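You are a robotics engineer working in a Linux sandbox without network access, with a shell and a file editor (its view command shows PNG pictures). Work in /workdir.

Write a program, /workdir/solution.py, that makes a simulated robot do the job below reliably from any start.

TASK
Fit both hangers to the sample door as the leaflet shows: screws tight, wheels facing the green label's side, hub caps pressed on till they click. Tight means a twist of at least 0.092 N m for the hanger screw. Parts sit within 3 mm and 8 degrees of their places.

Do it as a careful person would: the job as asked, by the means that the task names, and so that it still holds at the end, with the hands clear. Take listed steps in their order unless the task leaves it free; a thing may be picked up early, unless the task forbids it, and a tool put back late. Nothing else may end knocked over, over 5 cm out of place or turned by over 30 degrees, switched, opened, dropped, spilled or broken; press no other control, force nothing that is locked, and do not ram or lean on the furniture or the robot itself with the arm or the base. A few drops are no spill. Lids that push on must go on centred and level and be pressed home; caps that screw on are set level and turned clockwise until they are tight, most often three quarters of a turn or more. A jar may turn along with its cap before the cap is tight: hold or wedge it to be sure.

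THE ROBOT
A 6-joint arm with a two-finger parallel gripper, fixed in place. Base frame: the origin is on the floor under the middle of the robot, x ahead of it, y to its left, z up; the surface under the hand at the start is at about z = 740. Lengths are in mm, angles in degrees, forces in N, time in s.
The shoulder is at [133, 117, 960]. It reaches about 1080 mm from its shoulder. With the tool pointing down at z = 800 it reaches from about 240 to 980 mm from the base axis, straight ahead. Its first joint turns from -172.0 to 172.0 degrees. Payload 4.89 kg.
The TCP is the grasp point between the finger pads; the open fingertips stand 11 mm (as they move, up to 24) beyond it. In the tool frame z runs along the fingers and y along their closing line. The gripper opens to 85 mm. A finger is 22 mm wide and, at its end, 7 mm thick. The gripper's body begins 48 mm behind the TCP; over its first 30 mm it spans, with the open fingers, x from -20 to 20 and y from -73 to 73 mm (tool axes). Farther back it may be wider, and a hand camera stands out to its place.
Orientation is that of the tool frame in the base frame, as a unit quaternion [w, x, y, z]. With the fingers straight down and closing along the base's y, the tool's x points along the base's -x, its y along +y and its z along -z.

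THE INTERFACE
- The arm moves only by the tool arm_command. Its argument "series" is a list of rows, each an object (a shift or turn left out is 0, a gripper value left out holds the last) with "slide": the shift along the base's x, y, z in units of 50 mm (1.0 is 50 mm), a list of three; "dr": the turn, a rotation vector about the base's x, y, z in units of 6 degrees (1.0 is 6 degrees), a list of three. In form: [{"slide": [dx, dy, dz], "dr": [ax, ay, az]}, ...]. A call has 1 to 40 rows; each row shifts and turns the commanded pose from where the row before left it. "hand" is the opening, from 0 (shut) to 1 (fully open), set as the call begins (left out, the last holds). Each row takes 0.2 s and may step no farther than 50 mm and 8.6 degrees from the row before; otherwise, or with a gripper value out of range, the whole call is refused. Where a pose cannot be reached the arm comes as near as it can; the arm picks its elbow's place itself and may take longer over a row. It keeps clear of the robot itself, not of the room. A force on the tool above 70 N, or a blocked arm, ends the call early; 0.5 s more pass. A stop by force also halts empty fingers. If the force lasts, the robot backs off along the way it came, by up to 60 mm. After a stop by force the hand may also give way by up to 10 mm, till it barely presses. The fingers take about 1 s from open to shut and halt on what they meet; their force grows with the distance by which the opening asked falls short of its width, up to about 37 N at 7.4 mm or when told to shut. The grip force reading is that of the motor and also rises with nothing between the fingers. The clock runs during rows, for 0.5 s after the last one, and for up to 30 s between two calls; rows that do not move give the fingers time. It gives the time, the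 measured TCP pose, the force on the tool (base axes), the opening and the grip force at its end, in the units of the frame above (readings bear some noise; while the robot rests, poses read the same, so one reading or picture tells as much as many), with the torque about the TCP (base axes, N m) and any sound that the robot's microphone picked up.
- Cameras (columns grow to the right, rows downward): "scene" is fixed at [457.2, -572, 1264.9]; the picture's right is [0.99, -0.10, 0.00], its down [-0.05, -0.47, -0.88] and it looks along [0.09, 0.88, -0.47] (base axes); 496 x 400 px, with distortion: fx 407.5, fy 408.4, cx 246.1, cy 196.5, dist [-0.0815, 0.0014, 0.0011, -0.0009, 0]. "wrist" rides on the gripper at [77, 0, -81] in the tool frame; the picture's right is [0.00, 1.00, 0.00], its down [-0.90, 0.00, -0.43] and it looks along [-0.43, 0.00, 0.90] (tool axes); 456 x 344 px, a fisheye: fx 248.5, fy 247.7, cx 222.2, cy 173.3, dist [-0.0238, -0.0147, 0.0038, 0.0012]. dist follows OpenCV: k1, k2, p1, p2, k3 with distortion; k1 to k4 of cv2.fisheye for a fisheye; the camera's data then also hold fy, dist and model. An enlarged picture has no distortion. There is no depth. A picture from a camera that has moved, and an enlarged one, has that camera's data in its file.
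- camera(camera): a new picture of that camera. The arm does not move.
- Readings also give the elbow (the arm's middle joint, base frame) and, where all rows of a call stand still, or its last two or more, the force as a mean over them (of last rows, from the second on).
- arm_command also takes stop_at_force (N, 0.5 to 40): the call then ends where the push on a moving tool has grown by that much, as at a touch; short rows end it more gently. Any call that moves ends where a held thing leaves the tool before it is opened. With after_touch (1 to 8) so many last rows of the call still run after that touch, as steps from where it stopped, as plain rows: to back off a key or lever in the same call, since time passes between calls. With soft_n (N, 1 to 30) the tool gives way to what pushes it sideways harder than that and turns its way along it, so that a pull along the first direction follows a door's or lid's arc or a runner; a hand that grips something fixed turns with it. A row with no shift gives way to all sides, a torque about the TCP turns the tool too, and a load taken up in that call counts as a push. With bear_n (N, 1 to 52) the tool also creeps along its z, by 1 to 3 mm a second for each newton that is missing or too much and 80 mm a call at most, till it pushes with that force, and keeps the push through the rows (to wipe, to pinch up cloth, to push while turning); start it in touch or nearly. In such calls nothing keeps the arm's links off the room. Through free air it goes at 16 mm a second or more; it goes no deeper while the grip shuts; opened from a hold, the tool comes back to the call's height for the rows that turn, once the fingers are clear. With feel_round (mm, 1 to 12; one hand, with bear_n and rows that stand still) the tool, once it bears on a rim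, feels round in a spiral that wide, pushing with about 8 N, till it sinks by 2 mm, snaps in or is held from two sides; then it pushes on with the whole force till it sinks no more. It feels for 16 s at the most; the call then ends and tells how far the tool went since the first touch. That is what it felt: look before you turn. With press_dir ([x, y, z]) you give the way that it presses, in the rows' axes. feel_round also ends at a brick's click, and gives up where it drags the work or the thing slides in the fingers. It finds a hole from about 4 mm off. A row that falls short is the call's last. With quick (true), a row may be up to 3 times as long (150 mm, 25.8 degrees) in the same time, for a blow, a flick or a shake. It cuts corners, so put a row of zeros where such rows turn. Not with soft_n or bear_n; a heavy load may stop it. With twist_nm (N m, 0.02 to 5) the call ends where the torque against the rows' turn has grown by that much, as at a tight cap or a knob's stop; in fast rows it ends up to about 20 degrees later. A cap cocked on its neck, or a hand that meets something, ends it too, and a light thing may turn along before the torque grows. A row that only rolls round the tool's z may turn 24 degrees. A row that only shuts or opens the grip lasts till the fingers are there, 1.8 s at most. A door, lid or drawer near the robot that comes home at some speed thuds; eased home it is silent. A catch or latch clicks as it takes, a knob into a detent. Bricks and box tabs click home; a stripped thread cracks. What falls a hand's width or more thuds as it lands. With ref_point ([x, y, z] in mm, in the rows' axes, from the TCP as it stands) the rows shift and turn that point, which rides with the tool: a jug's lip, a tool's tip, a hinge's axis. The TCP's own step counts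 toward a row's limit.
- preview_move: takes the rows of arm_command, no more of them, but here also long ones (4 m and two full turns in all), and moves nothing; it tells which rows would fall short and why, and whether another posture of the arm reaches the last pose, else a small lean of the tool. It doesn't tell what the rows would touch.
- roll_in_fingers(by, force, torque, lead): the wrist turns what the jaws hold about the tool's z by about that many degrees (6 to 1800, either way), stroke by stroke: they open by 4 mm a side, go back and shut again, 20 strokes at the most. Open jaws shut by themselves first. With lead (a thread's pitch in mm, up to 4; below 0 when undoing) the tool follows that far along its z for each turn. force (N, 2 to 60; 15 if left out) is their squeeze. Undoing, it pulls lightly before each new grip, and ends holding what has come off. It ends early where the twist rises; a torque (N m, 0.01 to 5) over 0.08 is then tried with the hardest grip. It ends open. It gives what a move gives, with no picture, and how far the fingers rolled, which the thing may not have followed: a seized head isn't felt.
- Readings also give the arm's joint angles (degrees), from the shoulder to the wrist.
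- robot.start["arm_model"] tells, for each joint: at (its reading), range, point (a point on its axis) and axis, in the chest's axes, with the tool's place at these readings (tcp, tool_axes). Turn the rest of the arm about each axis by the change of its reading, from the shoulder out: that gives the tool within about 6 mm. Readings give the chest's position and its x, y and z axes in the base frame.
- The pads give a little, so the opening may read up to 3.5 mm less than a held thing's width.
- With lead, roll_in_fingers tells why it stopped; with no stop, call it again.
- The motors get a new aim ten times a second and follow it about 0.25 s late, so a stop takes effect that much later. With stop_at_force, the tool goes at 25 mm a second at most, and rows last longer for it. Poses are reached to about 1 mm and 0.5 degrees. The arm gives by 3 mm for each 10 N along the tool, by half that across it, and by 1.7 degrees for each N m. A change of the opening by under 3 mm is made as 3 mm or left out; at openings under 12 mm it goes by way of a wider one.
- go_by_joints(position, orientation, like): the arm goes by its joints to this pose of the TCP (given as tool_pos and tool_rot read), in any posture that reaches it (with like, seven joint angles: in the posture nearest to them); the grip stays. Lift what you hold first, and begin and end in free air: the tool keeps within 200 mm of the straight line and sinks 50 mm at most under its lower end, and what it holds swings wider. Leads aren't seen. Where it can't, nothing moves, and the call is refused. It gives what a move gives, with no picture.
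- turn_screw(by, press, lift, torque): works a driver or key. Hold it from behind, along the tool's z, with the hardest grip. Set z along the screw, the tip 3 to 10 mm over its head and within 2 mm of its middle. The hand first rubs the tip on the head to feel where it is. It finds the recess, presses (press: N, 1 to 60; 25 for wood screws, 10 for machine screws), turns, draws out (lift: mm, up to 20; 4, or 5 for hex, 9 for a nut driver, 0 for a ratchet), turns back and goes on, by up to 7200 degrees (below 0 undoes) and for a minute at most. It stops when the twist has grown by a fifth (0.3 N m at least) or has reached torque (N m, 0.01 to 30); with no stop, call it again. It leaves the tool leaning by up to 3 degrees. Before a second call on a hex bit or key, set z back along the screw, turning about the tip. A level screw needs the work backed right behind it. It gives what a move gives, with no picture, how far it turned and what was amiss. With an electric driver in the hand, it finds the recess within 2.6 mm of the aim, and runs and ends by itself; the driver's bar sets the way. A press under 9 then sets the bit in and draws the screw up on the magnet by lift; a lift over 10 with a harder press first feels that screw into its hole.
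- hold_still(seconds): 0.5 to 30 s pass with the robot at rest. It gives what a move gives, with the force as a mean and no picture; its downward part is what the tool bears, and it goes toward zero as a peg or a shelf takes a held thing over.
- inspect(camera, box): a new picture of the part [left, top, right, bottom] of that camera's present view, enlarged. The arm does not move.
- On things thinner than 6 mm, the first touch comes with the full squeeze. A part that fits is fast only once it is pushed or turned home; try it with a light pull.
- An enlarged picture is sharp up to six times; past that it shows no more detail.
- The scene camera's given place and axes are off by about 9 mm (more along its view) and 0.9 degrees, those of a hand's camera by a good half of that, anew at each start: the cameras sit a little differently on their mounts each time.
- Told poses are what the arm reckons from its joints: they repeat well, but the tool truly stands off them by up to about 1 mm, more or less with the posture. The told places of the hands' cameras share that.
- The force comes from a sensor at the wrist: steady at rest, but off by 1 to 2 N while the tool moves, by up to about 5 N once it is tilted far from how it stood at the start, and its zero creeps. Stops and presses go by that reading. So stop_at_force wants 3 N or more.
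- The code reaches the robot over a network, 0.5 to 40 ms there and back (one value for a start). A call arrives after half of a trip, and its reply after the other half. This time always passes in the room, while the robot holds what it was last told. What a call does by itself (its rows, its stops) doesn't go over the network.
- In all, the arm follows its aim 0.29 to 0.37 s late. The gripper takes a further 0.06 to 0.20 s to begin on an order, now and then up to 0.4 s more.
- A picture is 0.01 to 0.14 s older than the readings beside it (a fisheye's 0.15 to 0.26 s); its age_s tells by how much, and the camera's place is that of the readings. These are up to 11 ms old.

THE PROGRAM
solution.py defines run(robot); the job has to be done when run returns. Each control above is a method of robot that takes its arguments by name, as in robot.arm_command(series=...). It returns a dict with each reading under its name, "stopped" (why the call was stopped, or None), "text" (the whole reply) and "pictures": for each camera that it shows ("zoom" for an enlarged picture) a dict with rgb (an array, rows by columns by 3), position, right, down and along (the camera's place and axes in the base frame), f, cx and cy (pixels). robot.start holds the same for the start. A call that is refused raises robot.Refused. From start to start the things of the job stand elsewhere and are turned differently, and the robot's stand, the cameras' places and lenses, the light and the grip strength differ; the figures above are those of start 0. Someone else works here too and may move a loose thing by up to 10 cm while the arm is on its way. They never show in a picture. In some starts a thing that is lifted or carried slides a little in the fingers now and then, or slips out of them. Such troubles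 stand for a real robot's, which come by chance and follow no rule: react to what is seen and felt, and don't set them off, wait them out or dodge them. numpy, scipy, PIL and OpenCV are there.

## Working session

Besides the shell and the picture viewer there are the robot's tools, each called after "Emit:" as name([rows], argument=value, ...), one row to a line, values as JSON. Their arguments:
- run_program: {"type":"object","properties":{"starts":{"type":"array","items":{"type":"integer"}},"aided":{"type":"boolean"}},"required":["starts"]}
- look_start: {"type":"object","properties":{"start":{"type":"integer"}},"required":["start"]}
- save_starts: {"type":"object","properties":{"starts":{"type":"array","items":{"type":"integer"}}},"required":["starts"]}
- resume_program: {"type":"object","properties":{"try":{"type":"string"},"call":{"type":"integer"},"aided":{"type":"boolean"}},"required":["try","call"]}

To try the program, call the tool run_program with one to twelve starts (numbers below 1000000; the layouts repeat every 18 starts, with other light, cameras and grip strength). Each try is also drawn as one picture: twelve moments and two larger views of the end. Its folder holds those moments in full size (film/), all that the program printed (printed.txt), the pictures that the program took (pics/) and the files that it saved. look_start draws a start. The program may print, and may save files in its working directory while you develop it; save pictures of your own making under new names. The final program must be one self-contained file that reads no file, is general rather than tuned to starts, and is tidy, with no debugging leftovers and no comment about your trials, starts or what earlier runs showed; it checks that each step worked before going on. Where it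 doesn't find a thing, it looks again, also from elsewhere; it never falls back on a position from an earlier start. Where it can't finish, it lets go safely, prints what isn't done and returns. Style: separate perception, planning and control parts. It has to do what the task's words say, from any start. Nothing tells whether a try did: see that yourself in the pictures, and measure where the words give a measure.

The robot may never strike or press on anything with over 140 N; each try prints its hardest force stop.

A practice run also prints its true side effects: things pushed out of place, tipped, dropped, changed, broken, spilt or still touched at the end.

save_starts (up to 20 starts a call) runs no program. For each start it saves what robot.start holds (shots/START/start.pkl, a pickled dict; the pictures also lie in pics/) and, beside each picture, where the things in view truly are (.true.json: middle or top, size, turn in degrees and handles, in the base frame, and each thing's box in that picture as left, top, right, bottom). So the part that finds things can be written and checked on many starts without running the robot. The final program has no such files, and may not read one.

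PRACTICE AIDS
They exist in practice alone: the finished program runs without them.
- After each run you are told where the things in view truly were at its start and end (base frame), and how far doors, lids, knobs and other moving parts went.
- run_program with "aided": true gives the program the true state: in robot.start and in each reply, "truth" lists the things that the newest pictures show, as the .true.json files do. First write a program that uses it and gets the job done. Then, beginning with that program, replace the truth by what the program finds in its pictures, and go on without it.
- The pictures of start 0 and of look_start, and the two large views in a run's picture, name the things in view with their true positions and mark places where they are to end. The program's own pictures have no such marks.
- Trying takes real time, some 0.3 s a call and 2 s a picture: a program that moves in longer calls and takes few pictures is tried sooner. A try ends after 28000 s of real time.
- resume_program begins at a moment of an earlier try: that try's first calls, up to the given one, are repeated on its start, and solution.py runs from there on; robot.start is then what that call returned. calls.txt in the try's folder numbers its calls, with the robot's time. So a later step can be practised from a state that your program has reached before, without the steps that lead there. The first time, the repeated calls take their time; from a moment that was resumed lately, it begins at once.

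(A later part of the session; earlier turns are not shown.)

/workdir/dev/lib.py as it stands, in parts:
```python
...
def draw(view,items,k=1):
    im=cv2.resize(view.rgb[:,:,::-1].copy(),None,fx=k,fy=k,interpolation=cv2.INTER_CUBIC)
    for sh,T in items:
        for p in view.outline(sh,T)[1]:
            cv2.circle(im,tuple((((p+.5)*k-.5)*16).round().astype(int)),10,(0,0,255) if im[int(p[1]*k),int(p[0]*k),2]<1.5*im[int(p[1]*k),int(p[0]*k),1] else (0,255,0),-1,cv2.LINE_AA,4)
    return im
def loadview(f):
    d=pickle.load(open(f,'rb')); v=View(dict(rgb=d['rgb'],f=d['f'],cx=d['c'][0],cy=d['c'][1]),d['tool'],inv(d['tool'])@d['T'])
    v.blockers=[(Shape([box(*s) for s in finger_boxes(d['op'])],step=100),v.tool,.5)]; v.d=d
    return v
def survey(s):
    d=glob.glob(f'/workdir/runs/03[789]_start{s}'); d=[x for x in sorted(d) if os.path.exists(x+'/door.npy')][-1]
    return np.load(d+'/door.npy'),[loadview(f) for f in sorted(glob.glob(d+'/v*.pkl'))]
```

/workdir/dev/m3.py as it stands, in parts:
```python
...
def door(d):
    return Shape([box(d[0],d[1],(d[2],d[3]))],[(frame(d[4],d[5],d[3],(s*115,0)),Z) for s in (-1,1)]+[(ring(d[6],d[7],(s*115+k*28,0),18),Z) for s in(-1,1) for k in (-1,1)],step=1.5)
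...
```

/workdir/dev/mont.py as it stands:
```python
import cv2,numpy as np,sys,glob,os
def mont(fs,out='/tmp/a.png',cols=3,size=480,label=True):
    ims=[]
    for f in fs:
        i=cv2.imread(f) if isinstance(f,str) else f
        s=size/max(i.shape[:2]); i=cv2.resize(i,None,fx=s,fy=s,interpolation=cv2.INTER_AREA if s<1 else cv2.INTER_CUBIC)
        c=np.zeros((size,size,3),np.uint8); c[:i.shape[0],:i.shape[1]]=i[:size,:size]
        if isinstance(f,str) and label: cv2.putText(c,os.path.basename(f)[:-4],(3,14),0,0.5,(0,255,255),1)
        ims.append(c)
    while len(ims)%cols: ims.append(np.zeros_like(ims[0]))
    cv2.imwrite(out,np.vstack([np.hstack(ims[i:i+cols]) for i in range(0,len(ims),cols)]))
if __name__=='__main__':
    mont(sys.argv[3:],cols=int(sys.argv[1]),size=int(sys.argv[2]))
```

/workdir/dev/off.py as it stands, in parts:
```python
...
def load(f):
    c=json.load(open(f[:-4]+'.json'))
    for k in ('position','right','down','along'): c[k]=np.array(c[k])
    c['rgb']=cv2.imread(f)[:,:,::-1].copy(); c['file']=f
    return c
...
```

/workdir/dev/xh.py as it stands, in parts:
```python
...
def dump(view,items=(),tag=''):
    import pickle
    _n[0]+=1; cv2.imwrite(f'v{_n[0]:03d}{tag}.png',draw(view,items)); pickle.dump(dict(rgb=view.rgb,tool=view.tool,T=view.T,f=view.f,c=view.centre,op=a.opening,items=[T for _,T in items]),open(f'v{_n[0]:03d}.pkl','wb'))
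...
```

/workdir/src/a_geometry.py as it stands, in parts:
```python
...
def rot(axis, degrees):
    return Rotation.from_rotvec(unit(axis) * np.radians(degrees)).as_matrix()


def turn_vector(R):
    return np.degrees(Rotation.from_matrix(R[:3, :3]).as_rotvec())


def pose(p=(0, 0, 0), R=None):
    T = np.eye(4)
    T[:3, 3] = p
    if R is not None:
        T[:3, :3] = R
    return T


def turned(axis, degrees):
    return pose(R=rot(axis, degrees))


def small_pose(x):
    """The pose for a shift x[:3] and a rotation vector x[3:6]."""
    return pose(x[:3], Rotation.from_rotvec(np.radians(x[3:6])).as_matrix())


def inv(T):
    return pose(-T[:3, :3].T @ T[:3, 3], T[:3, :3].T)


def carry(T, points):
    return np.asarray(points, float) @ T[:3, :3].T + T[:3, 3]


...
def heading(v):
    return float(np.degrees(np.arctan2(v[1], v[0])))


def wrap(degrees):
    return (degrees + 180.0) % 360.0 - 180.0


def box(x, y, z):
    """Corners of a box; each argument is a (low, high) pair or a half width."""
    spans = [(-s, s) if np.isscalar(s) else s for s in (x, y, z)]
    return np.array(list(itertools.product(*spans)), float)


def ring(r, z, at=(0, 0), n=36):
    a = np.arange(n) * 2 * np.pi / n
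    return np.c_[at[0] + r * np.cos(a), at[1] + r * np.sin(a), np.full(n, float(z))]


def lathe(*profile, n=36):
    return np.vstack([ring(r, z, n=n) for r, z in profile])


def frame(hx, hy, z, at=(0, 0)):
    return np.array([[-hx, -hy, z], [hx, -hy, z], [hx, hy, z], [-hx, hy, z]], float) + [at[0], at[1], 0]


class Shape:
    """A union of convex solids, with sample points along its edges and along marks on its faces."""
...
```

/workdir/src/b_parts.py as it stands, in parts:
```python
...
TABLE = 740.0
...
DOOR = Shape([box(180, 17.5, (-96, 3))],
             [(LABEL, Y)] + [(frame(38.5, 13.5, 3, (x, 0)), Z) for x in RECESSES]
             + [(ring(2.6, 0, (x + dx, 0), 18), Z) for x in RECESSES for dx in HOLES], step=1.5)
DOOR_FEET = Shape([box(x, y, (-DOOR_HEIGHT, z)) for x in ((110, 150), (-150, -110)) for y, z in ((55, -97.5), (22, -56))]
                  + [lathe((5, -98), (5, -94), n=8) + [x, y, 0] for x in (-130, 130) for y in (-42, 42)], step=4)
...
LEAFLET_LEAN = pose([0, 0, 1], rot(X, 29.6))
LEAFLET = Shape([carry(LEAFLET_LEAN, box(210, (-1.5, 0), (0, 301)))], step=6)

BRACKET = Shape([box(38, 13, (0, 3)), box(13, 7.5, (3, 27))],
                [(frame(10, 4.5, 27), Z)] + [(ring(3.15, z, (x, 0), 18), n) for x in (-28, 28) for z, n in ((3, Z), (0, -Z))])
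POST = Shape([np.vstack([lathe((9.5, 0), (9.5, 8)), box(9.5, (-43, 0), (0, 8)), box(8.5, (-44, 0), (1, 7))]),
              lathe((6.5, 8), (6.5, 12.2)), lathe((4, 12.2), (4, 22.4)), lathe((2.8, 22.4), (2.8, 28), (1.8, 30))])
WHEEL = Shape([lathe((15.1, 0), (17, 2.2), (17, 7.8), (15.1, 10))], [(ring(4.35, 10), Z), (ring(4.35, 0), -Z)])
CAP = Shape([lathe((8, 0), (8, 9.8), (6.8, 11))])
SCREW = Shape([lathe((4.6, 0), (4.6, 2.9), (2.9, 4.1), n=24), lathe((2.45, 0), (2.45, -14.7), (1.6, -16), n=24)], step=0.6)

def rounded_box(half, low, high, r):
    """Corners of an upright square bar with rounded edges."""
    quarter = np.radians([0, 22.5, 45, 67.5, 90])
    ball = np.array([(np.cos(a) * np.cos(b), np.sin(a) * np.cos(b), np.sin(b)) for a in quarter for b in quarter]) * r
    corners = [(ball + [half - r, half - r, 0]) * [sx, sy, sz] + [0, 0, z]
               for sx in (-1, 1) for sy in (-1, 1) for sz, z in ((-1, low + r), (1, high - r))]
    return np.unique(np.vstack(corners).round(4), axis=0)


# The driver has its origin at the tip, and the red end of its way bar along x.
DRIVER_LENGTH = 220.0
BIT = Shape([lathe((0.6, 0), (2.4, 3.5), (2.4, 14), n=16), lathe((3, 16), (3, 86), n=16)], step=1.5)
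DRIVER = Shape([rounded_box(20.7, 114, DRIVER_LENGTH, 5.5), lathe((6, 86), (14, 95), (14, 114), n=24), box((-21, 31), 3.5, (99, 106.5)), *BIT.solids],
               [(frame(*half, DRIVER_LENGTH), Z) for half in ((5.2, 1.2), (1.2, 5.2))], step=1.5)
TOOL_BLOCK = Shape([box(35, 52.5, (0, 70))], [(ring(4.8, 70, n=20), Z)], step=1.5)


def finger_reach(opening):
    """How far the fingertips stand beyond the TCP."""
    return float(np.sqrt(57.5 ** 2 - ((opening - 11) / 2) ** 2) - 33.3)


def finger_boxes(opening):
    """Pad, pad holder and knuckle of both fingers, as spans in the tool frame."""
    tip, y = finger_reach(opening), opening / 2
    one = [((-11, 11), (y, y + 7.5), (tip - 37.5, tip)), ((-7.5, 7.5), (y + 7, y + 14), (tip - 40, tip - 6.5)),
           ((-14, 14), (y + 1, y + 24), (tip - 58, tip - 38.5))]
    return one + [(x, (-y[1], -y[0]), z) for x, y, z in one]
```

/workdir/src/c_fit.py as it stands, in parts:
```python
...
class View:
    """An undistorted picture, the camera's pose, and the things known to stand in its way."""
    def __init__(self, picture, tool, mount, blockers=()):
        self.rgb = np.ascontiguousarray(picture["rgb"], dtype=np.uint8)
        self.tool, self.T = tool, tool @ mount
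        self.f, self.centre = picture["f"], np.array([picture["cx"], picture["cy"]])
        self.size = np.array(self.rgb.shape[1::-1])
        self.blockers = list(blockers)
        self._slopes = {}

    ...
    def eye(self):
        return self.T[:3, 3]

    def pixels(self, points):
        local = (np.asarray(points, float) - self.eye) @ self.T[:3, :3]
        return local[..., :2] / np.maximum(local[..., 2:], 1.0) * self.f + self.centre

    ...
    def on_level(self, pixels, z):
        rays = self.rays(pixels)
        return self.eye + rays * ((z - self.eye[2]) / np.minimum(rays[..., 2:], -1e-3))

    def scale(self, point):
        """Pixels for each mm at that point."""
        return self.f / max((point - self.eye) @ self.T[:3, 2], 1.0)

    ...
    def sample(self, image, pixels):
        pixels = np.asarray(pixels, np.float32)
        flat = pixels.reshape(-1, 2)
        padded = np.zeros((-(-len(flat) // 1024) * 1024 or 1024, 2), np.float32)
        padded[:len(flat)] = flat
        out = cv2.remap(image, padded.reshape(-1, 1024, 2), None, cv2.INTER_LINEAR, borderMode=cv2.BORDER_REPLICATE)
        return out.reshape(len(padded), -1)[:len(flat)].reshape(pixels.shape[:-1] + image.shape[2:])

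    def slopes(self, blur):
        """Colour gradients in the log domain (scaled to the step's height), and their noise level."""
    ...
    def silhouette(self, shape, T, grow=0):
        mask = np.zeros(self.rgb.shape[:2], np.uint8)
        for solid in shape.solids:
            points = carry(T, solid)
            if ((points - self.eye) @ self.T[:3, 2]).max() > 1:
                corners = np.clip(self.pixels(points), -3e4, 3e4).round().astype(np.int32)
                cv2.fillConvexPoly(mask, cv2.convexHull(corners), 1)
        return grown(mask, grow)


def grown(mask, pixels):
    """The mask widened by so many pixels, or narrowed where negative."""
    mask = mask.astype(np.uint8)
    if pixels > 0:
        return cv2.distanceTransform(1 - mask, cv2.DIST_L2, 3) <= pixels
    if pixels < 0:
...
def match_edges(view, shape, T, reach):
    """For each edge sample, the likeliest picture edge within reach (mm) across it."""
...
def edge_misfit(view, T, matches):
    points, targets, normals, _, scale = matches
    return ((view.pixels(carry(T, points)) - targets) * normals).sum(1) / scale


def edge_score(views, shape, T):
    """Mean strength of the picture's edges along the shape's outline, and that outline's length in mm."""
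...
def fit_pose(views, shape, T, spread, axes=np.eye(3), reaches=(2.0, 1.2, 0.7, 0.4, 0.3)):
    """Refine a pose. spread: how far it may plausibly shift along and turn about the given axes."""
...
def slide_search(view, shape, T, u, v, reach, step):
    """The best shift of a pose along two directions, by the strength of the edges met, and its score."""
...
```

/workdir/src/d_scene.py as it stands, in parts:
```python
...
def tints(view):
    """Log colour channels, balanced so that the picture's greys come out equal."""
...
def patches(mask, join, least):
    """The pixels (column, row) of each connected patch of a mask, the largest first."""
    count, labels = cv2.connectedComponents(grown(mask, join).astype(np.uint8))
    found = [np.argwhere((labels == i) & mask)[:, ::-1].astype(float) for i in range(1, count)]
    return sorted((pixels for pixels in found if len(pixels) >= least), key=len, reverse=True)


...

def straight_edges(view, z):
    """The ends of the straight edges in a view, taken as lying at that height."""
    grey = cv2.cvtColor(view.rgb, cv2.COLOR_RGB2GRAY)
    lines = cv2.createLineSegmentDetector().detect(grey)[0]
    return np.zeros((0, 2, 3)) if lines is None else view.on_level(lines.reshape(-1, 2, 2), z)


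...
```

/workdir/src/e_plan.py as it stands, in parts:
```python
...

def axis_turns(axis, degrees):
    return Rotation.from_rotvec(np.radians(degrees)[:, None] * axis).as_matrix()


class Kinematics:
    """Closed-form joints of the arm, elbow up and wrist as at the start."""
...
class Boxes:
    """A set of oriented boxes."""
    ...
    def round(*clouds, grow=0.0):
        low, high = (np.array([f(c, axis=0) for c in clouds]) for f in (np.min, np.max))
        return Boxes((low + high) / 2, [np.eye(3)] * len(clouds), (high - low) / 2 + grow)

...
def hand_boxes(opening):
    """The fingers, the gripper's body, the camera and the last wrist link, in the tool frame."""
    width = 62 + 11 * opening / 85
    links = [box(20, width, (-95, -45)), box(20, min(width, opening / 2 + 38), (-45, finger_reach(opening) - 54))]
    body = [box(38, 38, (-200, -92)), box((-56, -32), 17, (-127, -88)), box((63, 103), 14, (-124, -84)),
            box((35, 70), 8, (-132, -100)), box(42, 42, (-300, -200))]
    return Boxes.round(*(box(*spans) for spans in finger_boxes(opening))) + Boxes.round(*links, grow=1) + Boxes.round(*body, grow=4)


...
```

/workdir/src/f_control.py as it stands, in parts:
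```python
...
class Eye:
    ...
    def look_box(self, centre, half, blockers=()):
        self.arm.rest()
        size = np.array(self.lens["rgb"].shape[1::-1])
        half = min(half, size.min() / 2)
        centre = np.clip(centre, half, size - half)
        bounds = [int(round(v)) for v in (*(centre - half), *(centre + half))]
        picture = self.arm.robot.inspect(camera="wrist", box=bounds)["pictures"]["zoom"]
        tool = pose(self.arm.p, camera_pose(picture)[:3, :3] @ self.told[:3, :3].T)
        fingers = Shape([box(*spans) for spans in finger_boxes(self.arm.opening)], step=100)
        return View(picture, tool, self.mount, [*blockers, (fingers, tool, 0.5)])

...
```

View /tmp/a.png

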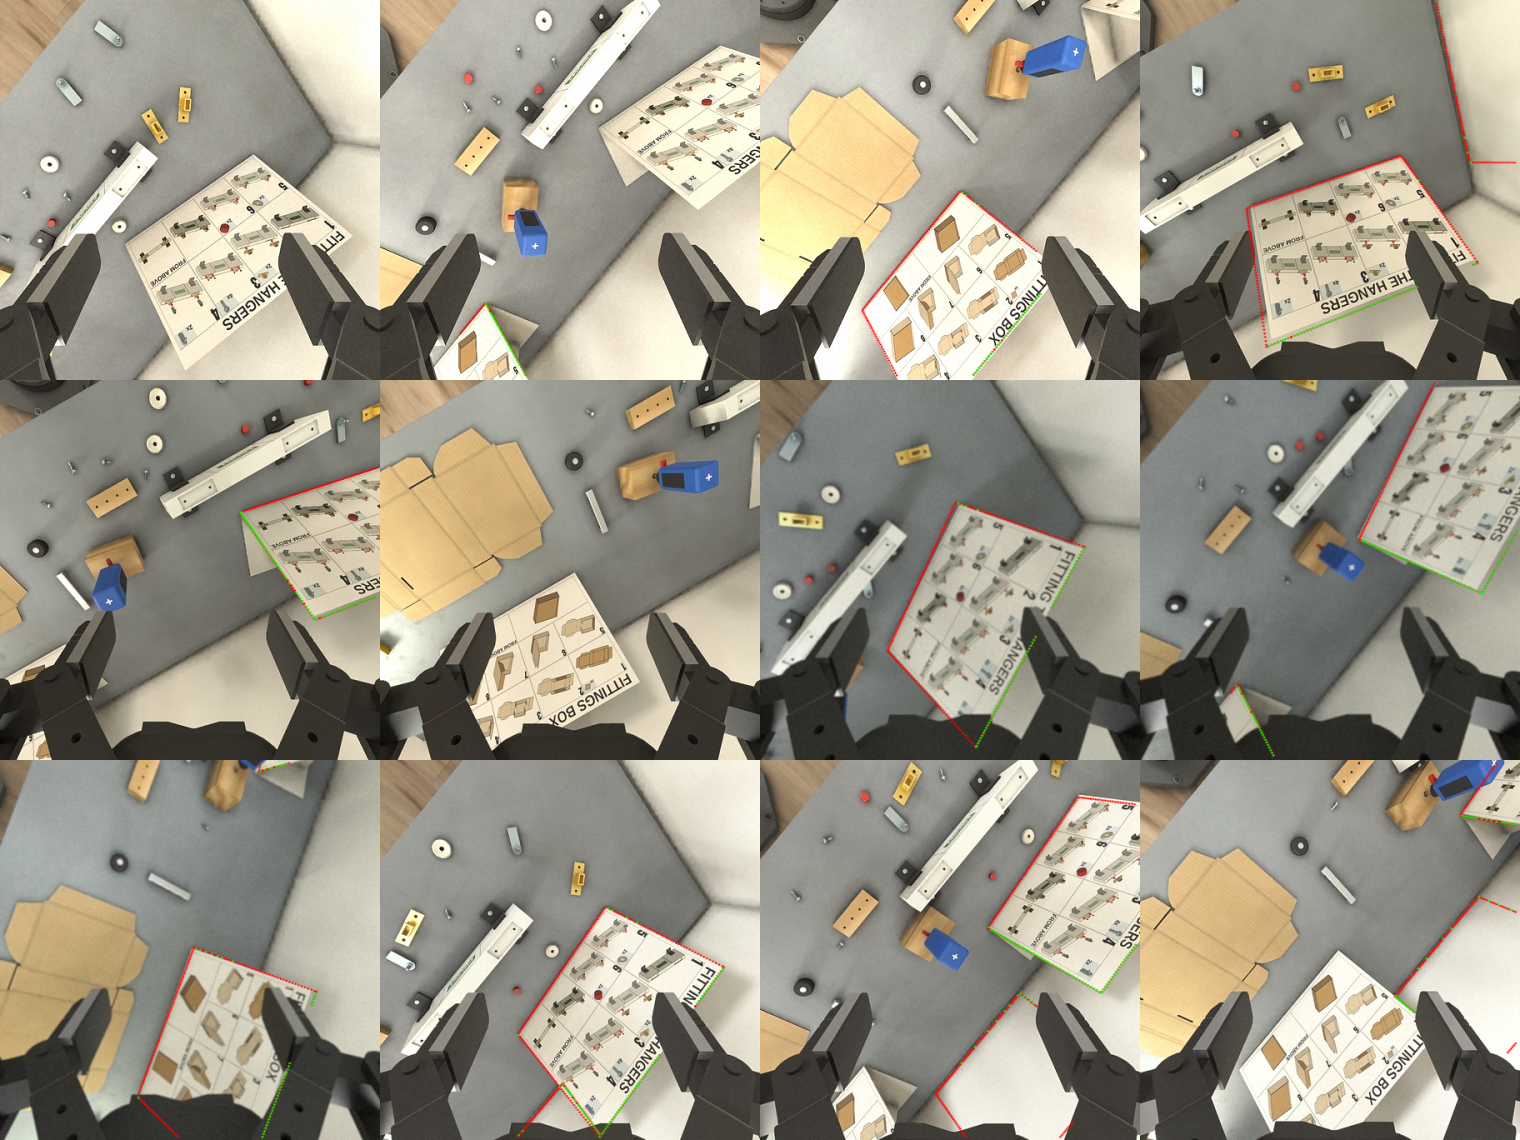

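```bash
cd /workdir && python - <<'EOF'
import re
p='src/d_scene.py'; s=open(p).read()
s=s[:s.index('def straight_edges')]
s+='''def rim_contrast(views, poses, width):
    """For each pose, how much of a leaflet's rim would be seen brighter than what lies round it."""
    across, up = np.linspace(-195, 195, 16), np.linspace(15, 200, 8)
    total = count = 0
    for view in views:
        level = np.log(cv2.GaussianBlur(view.rgb, (0, 0), 0.7).mean(2, dtype=np.float32) + 25)
        level[view.covered(2)] = np.nan
        level[[0, -1]] = level[:, [0, -1]] = np.nan
        sides = []
        for d in (width, -width):
            rim = np.vstack([np.c_[across, 0 * across, 0 * across + d]] + [np.c_[0 * up + s * (210 - d), 0 * up, up] for s in (-1, 1)])
            points = carry(LEAFLET_LEAN, rim) @ np.swapaxes(poses[:, :3, :3], 1, 2) + poses[:, None, :3, 3]
            sides.append(view.sample(level, view.pixels(points)))
        step = sides[0] - sides[1]
        total, count = total + np.nansum(np.clip(step / 0.35, -1, 1), axis=1), count + np.isfinite(step).sum(1)
    return total / np.maximum(count, 30)


def find_leaflet(views, door, table):
    """The pose of the leaflet behind the door, or None."""
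    T = pose([*carry(door, [0, -230, 0])[:2], table], door[:3, :3])
    for reach, step, width in (((320, 140, 39), (10, 10, 3), 10), ((15, 15, 4.5), (1.5, 1.5, 0.75), 3.5)):
        x, y, yaw = (v.ravel() for v in np.meshgrid(*(np.arange(-r, r + s / 2, s) for r, s in zip(reach, step))))
        poses = np.tile(np.eye(4), (len(x), 1, 1))
        poses[:, :3, :3], poses[:, 0, 3], poses[:, 1, 3] = axis_turns(Z, yaw), x, y
        scores = rim_contrast(views, T @ poses, width)
        T = T @ poses[scores.argmax()]
    return T,scores.max()
'''
open(p,'w').write(s)
p='src/c_fit.py'; s=open(p).read()
s=s.replace('''        return grown(mask, grow)

''','''        return grown(mask, grow)

    def covered(self, grow=0):
        """The mask of the things known to stand in the way."""
        masks = [self.silhouette(shape, T, grow + margin * self.scale(carry(T, shape.middle))) for shape, T, margin in self.blockers]
        return np.any(masks, axis=0)

''',1)
open(p,'w').write(s)
p='src/e_plan.py'; s=open(p).read()
f='''def axis_turns(axis, degrees):
    return Rotation.from_rotvec(np.radians(degrees)[:, None] * axis).as_matrix()


'''
s=s.replace(f,'')
s=s.replace('''    width = 62 + 11 * opening / 85
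    links = [box(20, width, (-95, -45)), box(20, min(width, opening / 2 + 38), (-45, finger_reach(opening) - 54))]
''','')
s=s.replace('Boxes.round(*(box(*spans) for spans in finger_boxes(opening))) + Boxes.round(*links, grow=1)','Boxes.round(*finger_solids(opening)) + Boxes.round(*link_solids(opening), grow=1)')
open(p,'w').write(s)
p='src/a_geometry.py'; s=open(p).read()
s=s.replace('def turn_vector(R)',f+'def turn_vector(R)')
open(p,'w').write(s)
p='src/b_parts.py'; s=open(p).read()
s=s[:s.index('def finger_boxes')]+'''def finger_solids(opening):
    """Pad, pad holder and knuckle of both fingers, in the tool frame."""
    tip, y = finger_reach(opening), opening / 2
    one = [box(11, (y, y + 7.5), (tip - 37.5, tip)), box(7.5, (y + 7, y + 14), (tip - 40, tip - 6.5)), box(14, (y + 1, y + 24), (tip - 58, tip - 38.5))]
    return one + [corners * [1, -1, 1] for corners in one]


def link_solids(opening):
    """The gripper's palm and the links that carry the fingers."""
    width = 62 + 11 * opening / 85
    return [box(20, width, (-95, -45)), box(20, min(width, opening / 2 + 38), (-45, finger_reach(opening) - 54))]


def hand_blockers(opening, tool):
    """What the hand hides from its own camera."""
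    return [(Shape(finger_solids(opening), step=100), tool, 0.5), (Shape(link_solids(opening), step=100), tool, 1.0)]
'''
open(p,'w').write(s)
p='src/f_control.py'; s=open(p).read()
s=s.replace('''        fingers = Shape([box(*spans) for spans in finger_boxes(self.arm.opening)], step=100)
        return View(picture, tool, self.mount, [*blockers, (fingers, tool, 0.5)])''','''        return View(picture, tool, self.mount, [*blockers, *hand_blockers(self.arm.opening, tool)])''')
open(p,'w').write(s)
p='dev/lib.py'; s=open(p).read()
s=s.replace("v.blockers=[(Shape([box(*s) for s in finger_boxes(d['op'])],step=100),v.tool,.5)]","v.blockers=hand_blockers(d['op'],v.tool)")
open(p,'w').write(s)
EOF
cd dev; cat > l1.py <<'EOF'
from lib import *
import time
ims=[]
for s in range(18):
    D,vs=survey(s); ov=[v for v in vs if v.d['tag']=='o'][:2]
    for v in ov: v.blockers.append((DOOR,D,2))
    t=time.time(); T,sc=find_leaflet(ov,D,TABLE)
    print(s,carry(inv(D),T[:3,3])[:2].round(),round(heading((inv(D)@T)[:3,0])),round(sc,2),round(time.time()-t,1))
    for v in ov[:1]:
        im=draw(v,[(LEAFLET,T)]); im[v.covered()]//=2; im[...,0][v.covered()]+=80; ims.append(im)
mont(ims,cols=6,size=270)
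EOF
python l1.py
```

```text
0 [  24. -218.] 5 0.95 0.5
1 [ 117. -127.] 14 0.85 0.3
2 [  63. -184.] 13 0.99 0.3
3 [ 102. -163.] 6 0.91 0.3
4 [ -20. -157.] -2 0.95 0.3
5 [ -29. -203.] 4 0.93 0.4
6 [ 100. -181.] 9 0.88 0.3
7 [ -31. -227.] -5 0.96 0.3
8 [ -87. -179.] 15 0.96 0.3
9 [ -45. -169.] 13 0.99 0.3
10 [ 149. -139.] -6 0.95 0.3
11 [ 122. -199.] 7 0.95 0.3
12 [   9. -182.] 14 0.96 0.3
13 [ 160. -187.] -7 0.93 0.3
14 [ 168. -196.] -17 0.67 0.3
15 [ 186. -149.] -12 0.83 0.3
16 [ 107. -197.] -3 0.94 0.3
17 [  73. -212.] -1 0.91 0.3
```

View /tmp/a.png

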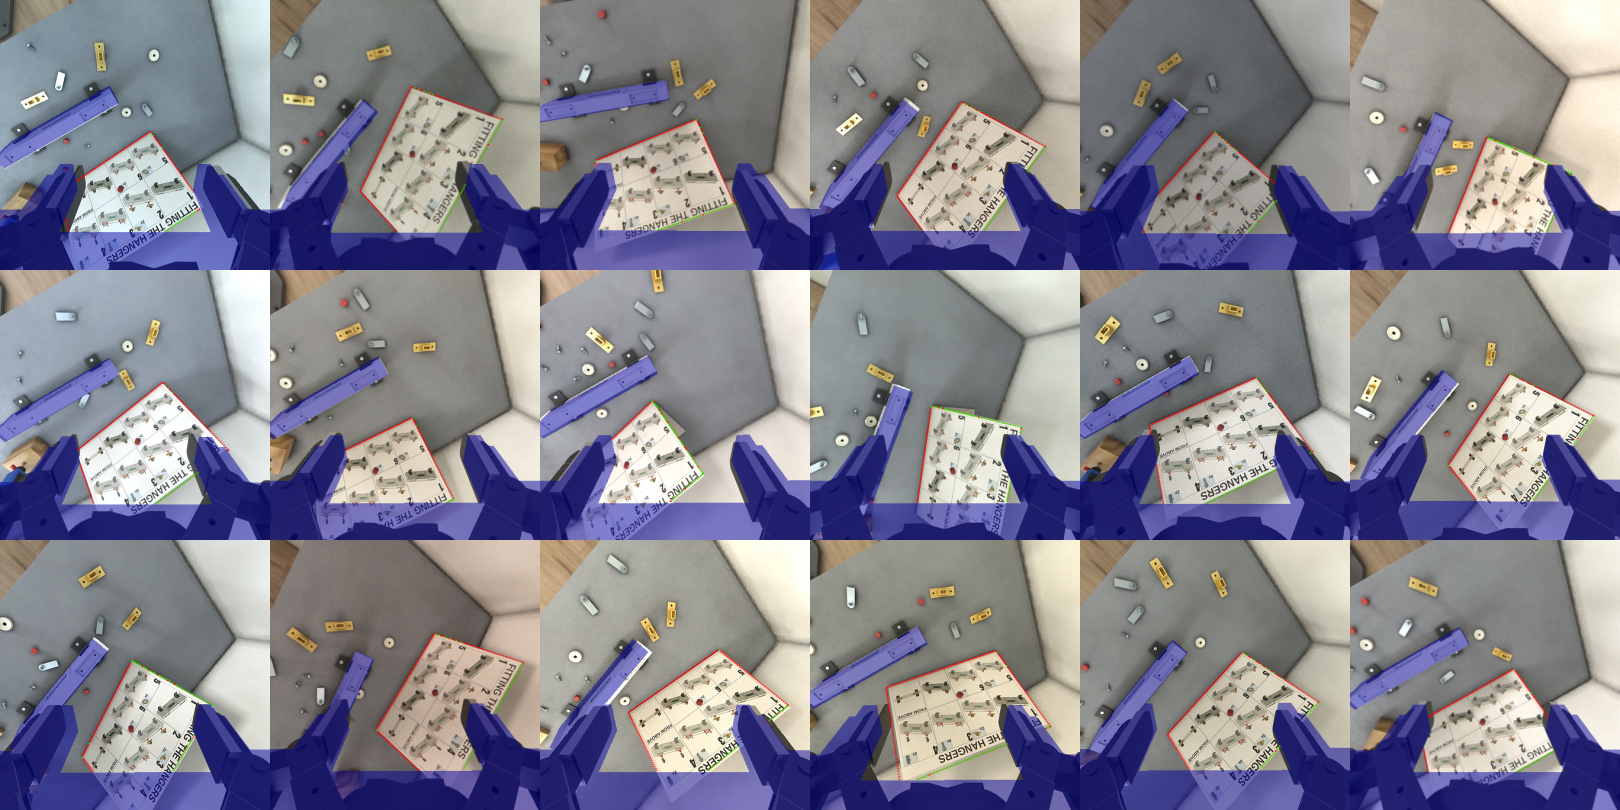

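```bash
cd /workdir && python - <<'EOF'
p='src/d_scene.py'; s=open(p).read()
s=s.replace("    return T,scores.max()\n","    return T if scores.max() > 0.5 else None\n")
s+='''

def find_driver(view, table):
    """The pose of the block with the driver standing in it, or None."""
    red, green, blue = tints(view)
    for pixels in patches((blue - red > 0.45) & (blue - green > 0.2), 2, 60)[:2]:
        spot = view.on_level(pixels.mean(0), table + 190)
        if len(pixels) > 700 * view.scale(spot) ** 2:
            guess = pose([*spot[:2], table])
            tries = [slide_search(view, PARKED_DRIVER, guess @ turned(Z, yaw), X, Y, 21, 3) for yaw in range(0, 180, 5)]
            T = fit_pose([view], PARKED_DRIVER, max(tries, key=lambda found: found[1])[0], (8, 8, 0, 0, 0, 5), reaches=(5, 3, 2, 1.5))
            return T,edge_score([view], PARKED_DRIVER, T)
    return None
'''
open(p,'w').write(s)
p='src/b_parts.py'; s=open(p).read()
s=s.replace("# The driver has its origin at the tip, and the red end of its way bar along x.","# The driver has its origin at the tip, and its way bar along x.")
s=s.replace("box((-21, 31), 3.5, (99, 106.5)), ","")
s=s.replace('''[(ring(4.8, 70, n=20), Z)], step=1.5)
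''','''[(ring(4.8, 70, n=20), Z)], step=1.5)
IN_BLOCK = pose([0, 0, 5.5])
PARKED_DRIVER = Shape([carry(IN_BLOCK, solid) for solid in DRIVER.solids] + TOOL_BLOCK.solids, step=2)
''')
open(p,'w').write(s)
EOF
cd dev; cat > l2.py <<'EOF'
from lib import *
import time
TR=[(856,-28,-73),(844,138,-86),(749,-76,-105),(809,30,-119),(731,109,-69),(604,-529,-133),(755,130,-90),(710,29,-54),(652,16,-84),(771,44,-87),(710,169,-74),(760,157,-83),(781,104,-94),(684,-567,-113),(710,99,-55),(687,-26,-100),(788,62,-127),(751,104,-61)]
ims=[]
for s in range(18):
    D,vs=survey(s); ov=[v for v in vs if v.d['tag']=='o'][:2]
    print(s,carry(inv(D),[*TR[s][:2],0])[:2].round(),end=': ')
    for v in ov:
        v.blockers.append((DOOR,D,2))
        t=time.time(); r=find_driver(v,TABLE)
        if r: T,sc=r; print((T[:2,3]-TR[s][:2]).round(),round(wrap(2*(heading(T[:3,0])-TR[s][2]+90))/2),np.array(sc),round(time.time()-t,1),end=' | ')
        else: print(None,end=' | ')
    print()
EOF
python l2.py
```

```text
0 [-292. -175.]: None | [2. 4.] -2 [  0.73 822.07] 0.3 | 
1 [-170.  -96.]: None | [-0. -5.] 1 [  0.68 683.47] 0.2 | 
2 [-282. -168.]: None | [-4. -3.] 0 [  0.74 736.1 ] 0.2 | 
3 [-223.  -76.]: [-9. -4.] 29 [0. 0.] 0.1 | [-4.  3.] 1 [  0.74 732.63] 0.2 | 
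4 [-295.  -49.]: None | [-8.  1.] 1 [  0.69 700.64] 0.2 | 
5 [-310.  -62.]: None | [2. 1.] 1 [  0.7  736.16] 0.2 | 
6 [-227. -115.]: [-21.  56.] 6 [  0.35 686.01] 0.3 | [ 1. -0.] 1 [  0.73 696.47] 0.2 | 
7 [-283.  -79.]: None | [0. 6.] 0 [  0.74 720.86] 0.2 | 
8 [-336.  -19.]: None | [-4. -9.] -1 [  0.74 725.5 ] 0.2 | 
9 [-310.  -28.]: None | [-4.  1.] 1 [  0.74 658.4 ] 0.2 | 
10 [-239. -127.]: None | [-6.  3.] -1 [  0.72 767.39] 0.2 | 
11 [-207.  -79.]: None | [2. 5.] 0 [  0.77 645.26] 0.2 | 
12 [-298. -103.]: None | [-9.  1.] 1 [  0.76 767.77] 0.3 | 
13 [-280. -147.]: None | [-0.  7.] -1 [  0.71 784.4 ] 0.2 | 
14 [-311.  -86.]: None | [-3.  7.] -1 [  0.74 738.33] 0.2 | 
15 [-336.  -42.]: None | [3. 4.] -4 [  0.67 755.05] 0.2 | 
16 [-248.  -49.]: None | [ 2. -4.] 1 [  0.78 646.41] 0.2 | 
17 [-260. -162.]: None | [3. 4.] -2 [  0.69 803.54] 0.2 | 
```

```bash
cd /workdir && python - <<'EOF'
p='src/d_scene.py'; s=open(p).read()
s=s.replace("""            return T,edge_score([view], PARKED_DRIVER, T)
""","""            score, length = edge_score([view], PARKED_DRIVER, T)
            if score > 0.5 and length > 400:
                return T
""")
s+='''

def calibrate(views, told, door):
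    """The camera's mount and the door's pose that best explain all these views of the door."""
    def residuals(x):
        out = [x / [6, 6, 6, 0.7, 0.7, 0.7, 20, 20, 5, 0.1, 0.1, 3] * 0.5]
        for view, found in zip(views, matches):
            view.T = view.tool @ told @ small_pose(x[:6])
            out.append(edge_misfit(view, door @ small_pose(x[6:]), found) * np.sqrt(found[3] / 8))
        return np.concatenate(out)

    x = np.zeros(12)
    for reach in (14, 3, 0):
        matches = []
        for view in views:
            T = door @ small_pose(x[6:])
            if reach:
                T = slide_search(view, DOOR, T, view.T[:3, 0], view.T[:3, 1], reach, 1)[0]
            T = fit_pose([view], DOOR, T, np.array([2, 2, 2, 0.3, 0.3, 0.3]) * (0.3 + reach / 5))
            matches.append(match_edges(view, DOOR, T, 0.35))
        x = least_squares(residuals, x, loss="soft_l1", f_scale=0.1).x
        residuals(x)
    return told @ small_pose(x[:6]), door @ small_pose(x[6:])


def blobs(view, table):
    """Masks of the things that lie on the table, apart from those known to the view."""
    scale = view.scale(view.on_level(view.size / 2, table))
    gx, gy, noise = view.slopes(float(np.clip(round(0.5 * scale), 1, 3)))
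    covered = view.covered(2)
    busy = (np.sqrt((gx * gx + gy * gy).sum(2)) > 0.075 + 2 * noise) & ~covered
    return ndimage.binary_fill_holes(grown(grown(busy, 2 * scale), -2 * scale))
'''
open(p,'w').write(s)
EOF
cd dev; cat > l3.py <<'EOF'
from lib import *
import time
out={}
for s in range(18):
    D,vs=survey(s); told=inv(vs[0].tool)@vs[0].T
    dv=[v for v in vs if v.d['tag'] in 'dt' and edge_score([v],DOOR,D)[1]>400]
    t=time.time(); M,D2=calibrate(dv,told,D)
    for v in vs: v.T=v.tool@M
    ov=[v for v in vs if v.d['tag']=='o'][:2]
    L=find_leaflet(ov,D2,TABLE); B=find_driver(ov[1],TABLE)
    E=inv(told)@M
    print(s,len(dv),E[:3,3],turn_vector(E),D2[:3,3],turn_vector(D2),np.array([edge_score([v],DOOR,D2)[0] for v in dv]),round(time.time()-t,1))
    out[s]=M,D2,L,B
pickle.dump(out,open('cal18.pkl','wb'))
EOF
python l3.py
```

```text
0 5 [-7.32  1.3  -0.15] [ 0.29  0.18 -0.24] [683.84 259.71 840.56] [ 0.13  0.09 89.94] [0.8  0.84 0.84 0.82 0.79] 1.2
1 5 [  3.55   3.2  -12.89] [0.57 0.21 0.26] [734.86 310.24 841.97] [ 0.01  0.07 90.04] [0.75 0.77 0.79 0.75 0.7 ] 1.2
2 5 [ 2.43 -3.72  3.86] [-0.85  0.02 -0.21] [585.22 209.4  842.19] [-0.06  0.05 90.01] [0.77 0.79 0.8  0.8  0.78] 1.2
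3 5 [-3.76  0.92 -7.35] [-0.64  0.64 -0.17] [734.87 259.91 842.4 ] [-0.05 -0.08 89.99] [0.79 0.81 0.82 0.8  0.77] 1.2
4 5 [4.36 2.35 0.62] [-0.55  0.11  0.38] [683.91 409.32 842.04] [ 0.12  0.23 90.06] [0.71 0.77 0.78 0.78 0.76] 1.3
5 5 [-2.32  1.9  -8.98] [0.02 0.44 0.3 ] [ 774.17 -265.18  844.09] [ 0.17 -0.11 45.11] [0.74 0.78 0.75 0.83 0.74] 1.2
6 5 [  3.26   2.71 -11.38] [ 0.28 -0.3   0.36] [634.1  359.51 841.41] [ 0.1   0.09 90.01] [0.74 0.82 0.84 0.8  0.75] 1.3
7 5 [ 2.64  2.79 -3.2 ] [-0.14 -0.62 -0.16] [634.95 310.   843.25] [ 0.04 -0.07 90.01] [0.75 0.82 0.76 0.82 0.81] 1.3
8 5 [ 2.48 -0.04  6.25] [ 0.14  0.55 -0.14] [635.45 359.52 843.49] [ 0.02 -0.07 89.97] [0.74 0.8  0.81 0.8  0.8 ] 1.2
9 5 [-0.35  1.96 -5.84] [-0.15  0.74  0.27] [735.54 359.39 843.52] [-0.04  0.05 89.97] [0.78 0.82 0.82 0.81 0.8 ] 1.3
10 5 [-2.81  5.2  -3.78] [-0.16  0.35 -0.22] [584.86 409.26 842.82] [ 0.07 -0.   90.  ] [0.67 0.73 0.74 0.77 0.78] 1.3
11 5 [ 0.13  0.12 -2.08] [-0.44 -0.53  0.15] [684.31 359.73 841.31] [ 0.06  0.04 89.99] [0.71 0.8  0.76 0.81 0.78] 1.2
12 5 [3.56 3.24 7.16] [-0.53  0.25  0.18] [685.33 409.96 843.47] [ 0.06 -0.05 90.06] [0.75 0.82 0.76 0.82 0.82] 1.3
13 5 [  0.08   3.75 -12.12] [-0.14  0.15 -0.12] [ 773.63 -264.75  845.94] [ 0.06 -0.1  45.18] [0.74 0.81 0.77 0.84 0.78] 1.1
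14 5 [1.03 1.84 7.8 ] [-0.76 -0.53  0.43] [635.43 409.66 842.54] [-0.01 -0.05 89.95] [0.73 0.78 0.78 0.79 0.78] 1.2
15 5 [ -2.92  -0.14 -18.16] [-0.08  0.29 -0.05] [635.48 310.24 842.87] [-0.04  0.03 89.97] [0.79 0.83 0.83 0.81 0.81] 1.2
16 5 [ 1.91 -2.25  0.81] [ 0.07 -0.05  0.47] [735.31 310.04 841.9 ] [ 0.    0.   89.92] [0.81 0.84 0.84 0.83 0.83] 1.2
17 5 [  0.39   2.5  -11.05] [ 0.23 -0.56 -0.09] [585.39 359.25 843.97] [ 0.06 -0.   89.99] [0.71 0.78 0.71 0.78 0.78] 1.2
```

```bash
cd /workdir && sed -i 's|x / \[6, 6, 6, 0.7|x / [5, 5, 10, 0.7|' src/d_scene.py && cd dev && cat >> lib.py <<'EOF'
def tiles(s):
    M,D,L,B=pickle.load(open('/workdir/dev/cal18.pkl','rb'))[s]
    vs=[v for v in survey(s)[1] if v.d['tag']=='t']
    for v in vs:
        v.T=v.tool@M; v.blockers+=[(DOOR,D,2),(DOOR_FEET,D,2),(LEAFLET,L,4),(PARKED_DRIVER,B,4)]
    return D,L,B,vs
EOF
cat > l4.py <<'EOF'
from lib import *
ims=[]
for s in map(int,sys.argv[1:]):
    D,L,B,vs=tiles(s)
    for v in vs:
        m=blobs(v,TABLE); im=v.rgb[:,:,::-1].copy(); c=v.covered(2); im[c]=im[c]//2+np.uint8([80,0,0])
        im[grown(m,1)&~m]=(0,0,255); ims.append(im)
mont(ims,cols=6,size=280)
EOF
python l4.py 0 1 4
```

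```text
(no output)
```

View /tmp/a.png

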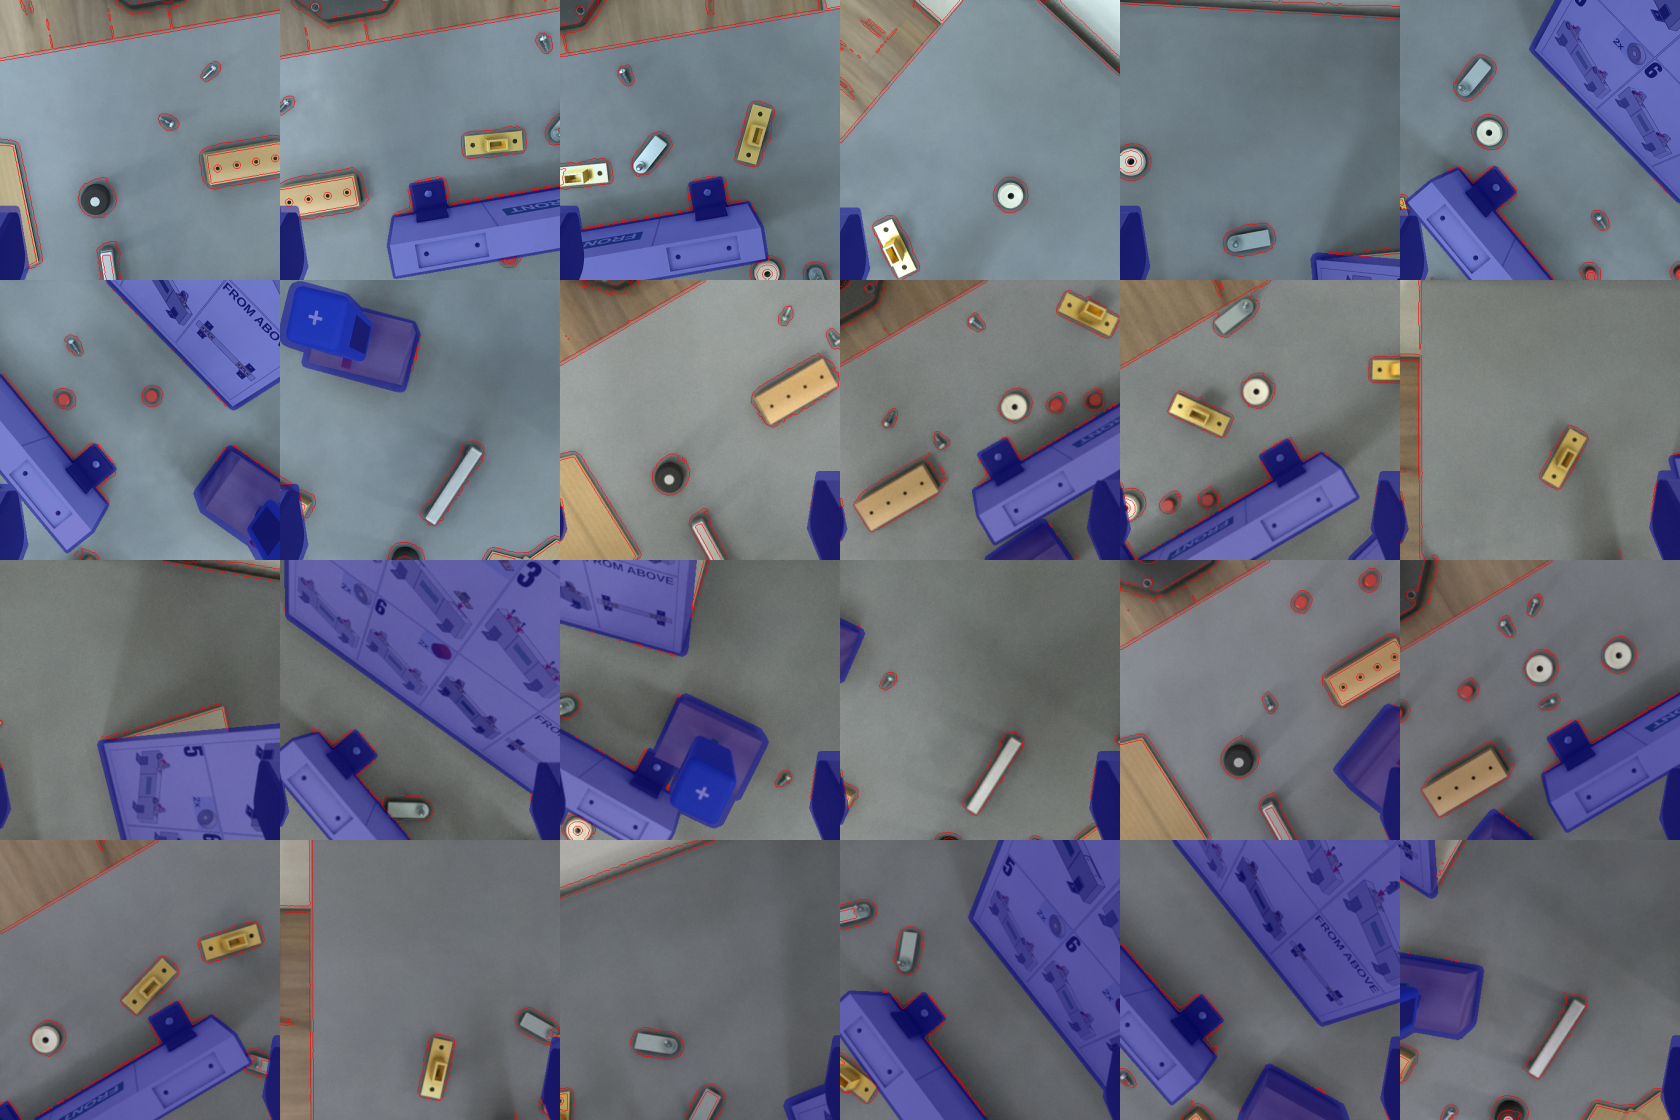

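```bash
cd /workdir && python - <<'EOF'
p='src/b_parts.py'; s=open(p).read()
s=s.replace("LEAFLET = Shape([carry(LEAFLET_LEAN, box(210, (-1.5, 0), (0, 301)))], step=6)",
"LEAFLET = Shape([np.vstack([carry(LEAFLET_LEAN, box(210, (-1.5, 0), (0, 301))), box(210, (-195, -193), (0, 1))])], step=100)")
s=s.replace("DOOR_FEET =","WORK_SPACE = box((-560, 540), (-430, 260), (-150, 700))\nDOOR_FEET =")
s=s.replace("[(ring(4.35, 10), Z), (ring(4.35, 0), -Z)])\nCAP = Shape([lathe((8, 0), (8, 9.8), (6.8, 11))])","[(ring(4.35, 10), Z), (ring(4.35, 0), -Z)])\nCAP = Shape([lathe((8, 0), (8, 9.8), (6.8, 11))], [(ring(3, 0, n=20), -Z)])")
s=s.replace('''

def rounded_box''','''

class Kind:
    """A kind of loose part. rests: the ways in which it can lie, the usual one first."""

    def __init__(self, name, shape, rests):
        self.name, self.shape = name, shape
        self.rests = [pose([*-(R @ shape.middle)[:2], -(shape.corners @ R[2]).min()], R) for R in rests]


UPRIGHT, OVER, ON_END = np.eye(3), rot(X, 180), rot(Y, 90)
KINDS = [Kind("bracket", BRACKET, [UPRIGHT, rot(X, 102.9), OVER, rot(Y, 136.2)]),
         Kind("screw", SCREW, [rot(Y, 82), OVER]),
         Kind("post", POST, [UPRIGHT, ON_END, rot(Y, -90), rot(X, 153.4)]),
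         Kind("wheel", WHEEL, [UPRIGHT, ON_END]),
         Kind("cap", CAP, [UPRIGHT, ON_END, OVER])]


def rounded_box''')
open(p,'w').write(s)
p='src/d_scene.py'; s=open(p).read()
s=s[:s.index('def blobs')]
s+='''def split_table(view, door, table):
    """Masks of the bare table and of the unknown things on it."""
    scale = view.scale(view.on_level(view.size / 2, table))
    spots = carry(inv(door), view.on_level(np.dstack(np.meshgrid(*map(np.arange, view.size))), table))
    shown = ((spots > WORK_SPACE.min(0)) & (spots < WORK_SPACE.max(0))).all(2) & ~view.covered(2)
    gx, gy, noise = view.slopes(float(np.clip(round(0.5 * scale), 1, 3)))
    calm = shown & ~grown(grown(np.sqrt((gx * gx + gy * gy).sum(2)) > 0.075 + 2 * noise, 2 * scale), -2 * scale)
    labels, count = ndimage.label(calm)
    if not count:
        return calm, calm
    index = np.arange(1, count + 1)
    level = tints(view)
    off = np.array([ndimage.mean(channel, labels, index) - np.median(channel[calm]) for channel in level]).T
    large = ndimage.sum(calm, labels, index) > 1500 * scale ** 2
    cut = ndimage.maximum(grown(~shown, 2), labels, index)
    alike = (np.ptp(off, axis=1) < 0.13) & (np.abs(off.mean(1)) < 0.6)
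    bare = np.r_[False, alike & (large | cut)][labels]
    if not bare.any():
        return bare, bare
    top = cv2.fillConvexPoly(np.zeros(bare.shape, np.uint8), cv2.convexHull(cv2.findNonZero(bare.astype(np.uint8))), 1) > 0
    return bare, grown(grown(top & shown & ~bare, -3.5 * scale), 3.5 * scale)


def colour_fits(view, kind, T, bare):
    """Whether the picture has that kind's colour where the part would be."""
    inside = view.silhouette(kind.shape, T, -1) & ~view.covered()
    red, green, blue = (np.median(channel[inside]) - np.median(channel[bare]) for channel in tints(view))
    return red,green,blue


def likeness(view, shape, T, blob):
    """0 to 1: how well a shape at this pose explains the edges and the extent of a blob."""
    scale = view.scale(carry(T, shape.middle))
    own = view.silhouette(shape, T) & ~view.covered(2)
    core = grown(blob, -3 * scale)
    explained = (core & grown(own, 2.5 * scale)).sum() / max(core.sum(), 1)
    filled = (own & grown(blob, scale)).sum() / max(own.sum(), 1)
    return edge_score([view], shape, T)[0] * explained * filled


def best_lie(view, shape, rest, blob, table):
    """The pose of a shape, lying in that way, that best matches a blob."""
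    spot = view.on_level(np.argwhere(blob)[:, ::-1].mean(0), table + carry(rest, shape.middle)[2])
    size = shape.radius
    guesses = [pose([*spot[:2], table], rot(Z, yaw)) @ rest for yaw in np.linspace(0, 360, int(24 + size * 0.6), endpoint=False)]
    tries = [slide_search(view, shape, T, X, Y, 4 + size / 6, 0.7 + size / 40) for T in guesses]
    fits = [fit_pose([view], shape, T, (3, 3, 0, 0, 0, 8), reaches=(2, 1.2, 0.7)) for T, _ in sorted(tries, key=lambda found: -found[1])[:3]]
    return max(((likeness(view, shape, T, blob), T) for T in fits), key=lambda found: found[0])
'''
open(p,'w').write(s)
p='src/c_fit.py'; s=open(p).read()
s=s.replace('''        masks = [self.silhouette(shape, T, grow + margin * self.scale(carry(T, shape.middle))) for shape, T, margin in self.blockers]
        return np.any(masks, axis=0)
''','''        key = grow, len(self.blockers), self.T.tobytes()
        if key not in self._covers:
            margins = [grow + margin * min(self.scale(carry(T, shape.middle)), 8) for shape, T, margin in self.blockers]
            self._covers[key] = np.any([self.silhouette(*blocker[:2], m) for blocker, m in zip(self.blockers, margins)], axis=0)
        return self._covers[key]
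''').replace("self._slopes = {}","self._slopes, self._covers = {}, {}")
open(p,'w').write(s)
EOF
cd dev; cat > l5.py <<'EOF'
from lib import *
import time
rows=[]
for s in map(int,sys.argv[1:]):
    D,L,B,vs=tiles(s); t=time.time()
    for i,v in enumerate(vs):
        bare,th=split_table(v,D,TABLE); lab,n=ndimage.label(th)
        for k in range(1,n+1):
            b=lab==k; pts=v.on_level(np.argwhere(b)[:,::-1],TABLE+3)[:,:2].astype(np.float32); c,wh,_=cv2.minAreaRect(pts)
            edge=b[[0,1,-2,-1]].any() or b[:,[0,1,-2,-1]].any(); cut=(grown(b,3)&v.covered(2)).any()
            res=[]
            if max(wh)<130 and not edge:
              for kind in KINDS:
                if not .8<max(wh)/kind.shape.radius<4.5: continue
                for r,rest in enumerate(kind.rests):
                    sc,T=best_lie(v,kind.shape,rest,b,TABLE); res.append((sc,kind.name,r,T,np.array(colour_fits(v,kind,T,bare))))
            res.sort(key=lambda r:-r[0]); x,y=np.argwhere(b).mean(0)[::-1].astype(int)
            crop=cv2.getRectSubPix(v.rgb[:,:,::-1].copy(),(120,120),(float(x),float(y)))
            rows.append((s,i,c,wh,edge,cut,res,crop))
    print(s,time.time()-t,flush=True)
pickle.dump(rows,open(f'/tmp/rows{sys.argv[1]}.pkl','wb'))
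EOF
(python l5.py 0 1 2 3 2>&1 | grep -v -i warn | tail -5) & python l5.py 4 5 6 7 2>&1 | tail -5; wait
```

```text
0 49.19202136993408
1 58.49498724937439
2 59.15869069099426
3 45.73750066757202
4 56.80784821510315
5 54.91949701309204
6 55.73969912528992
7 51.95141124725342
```

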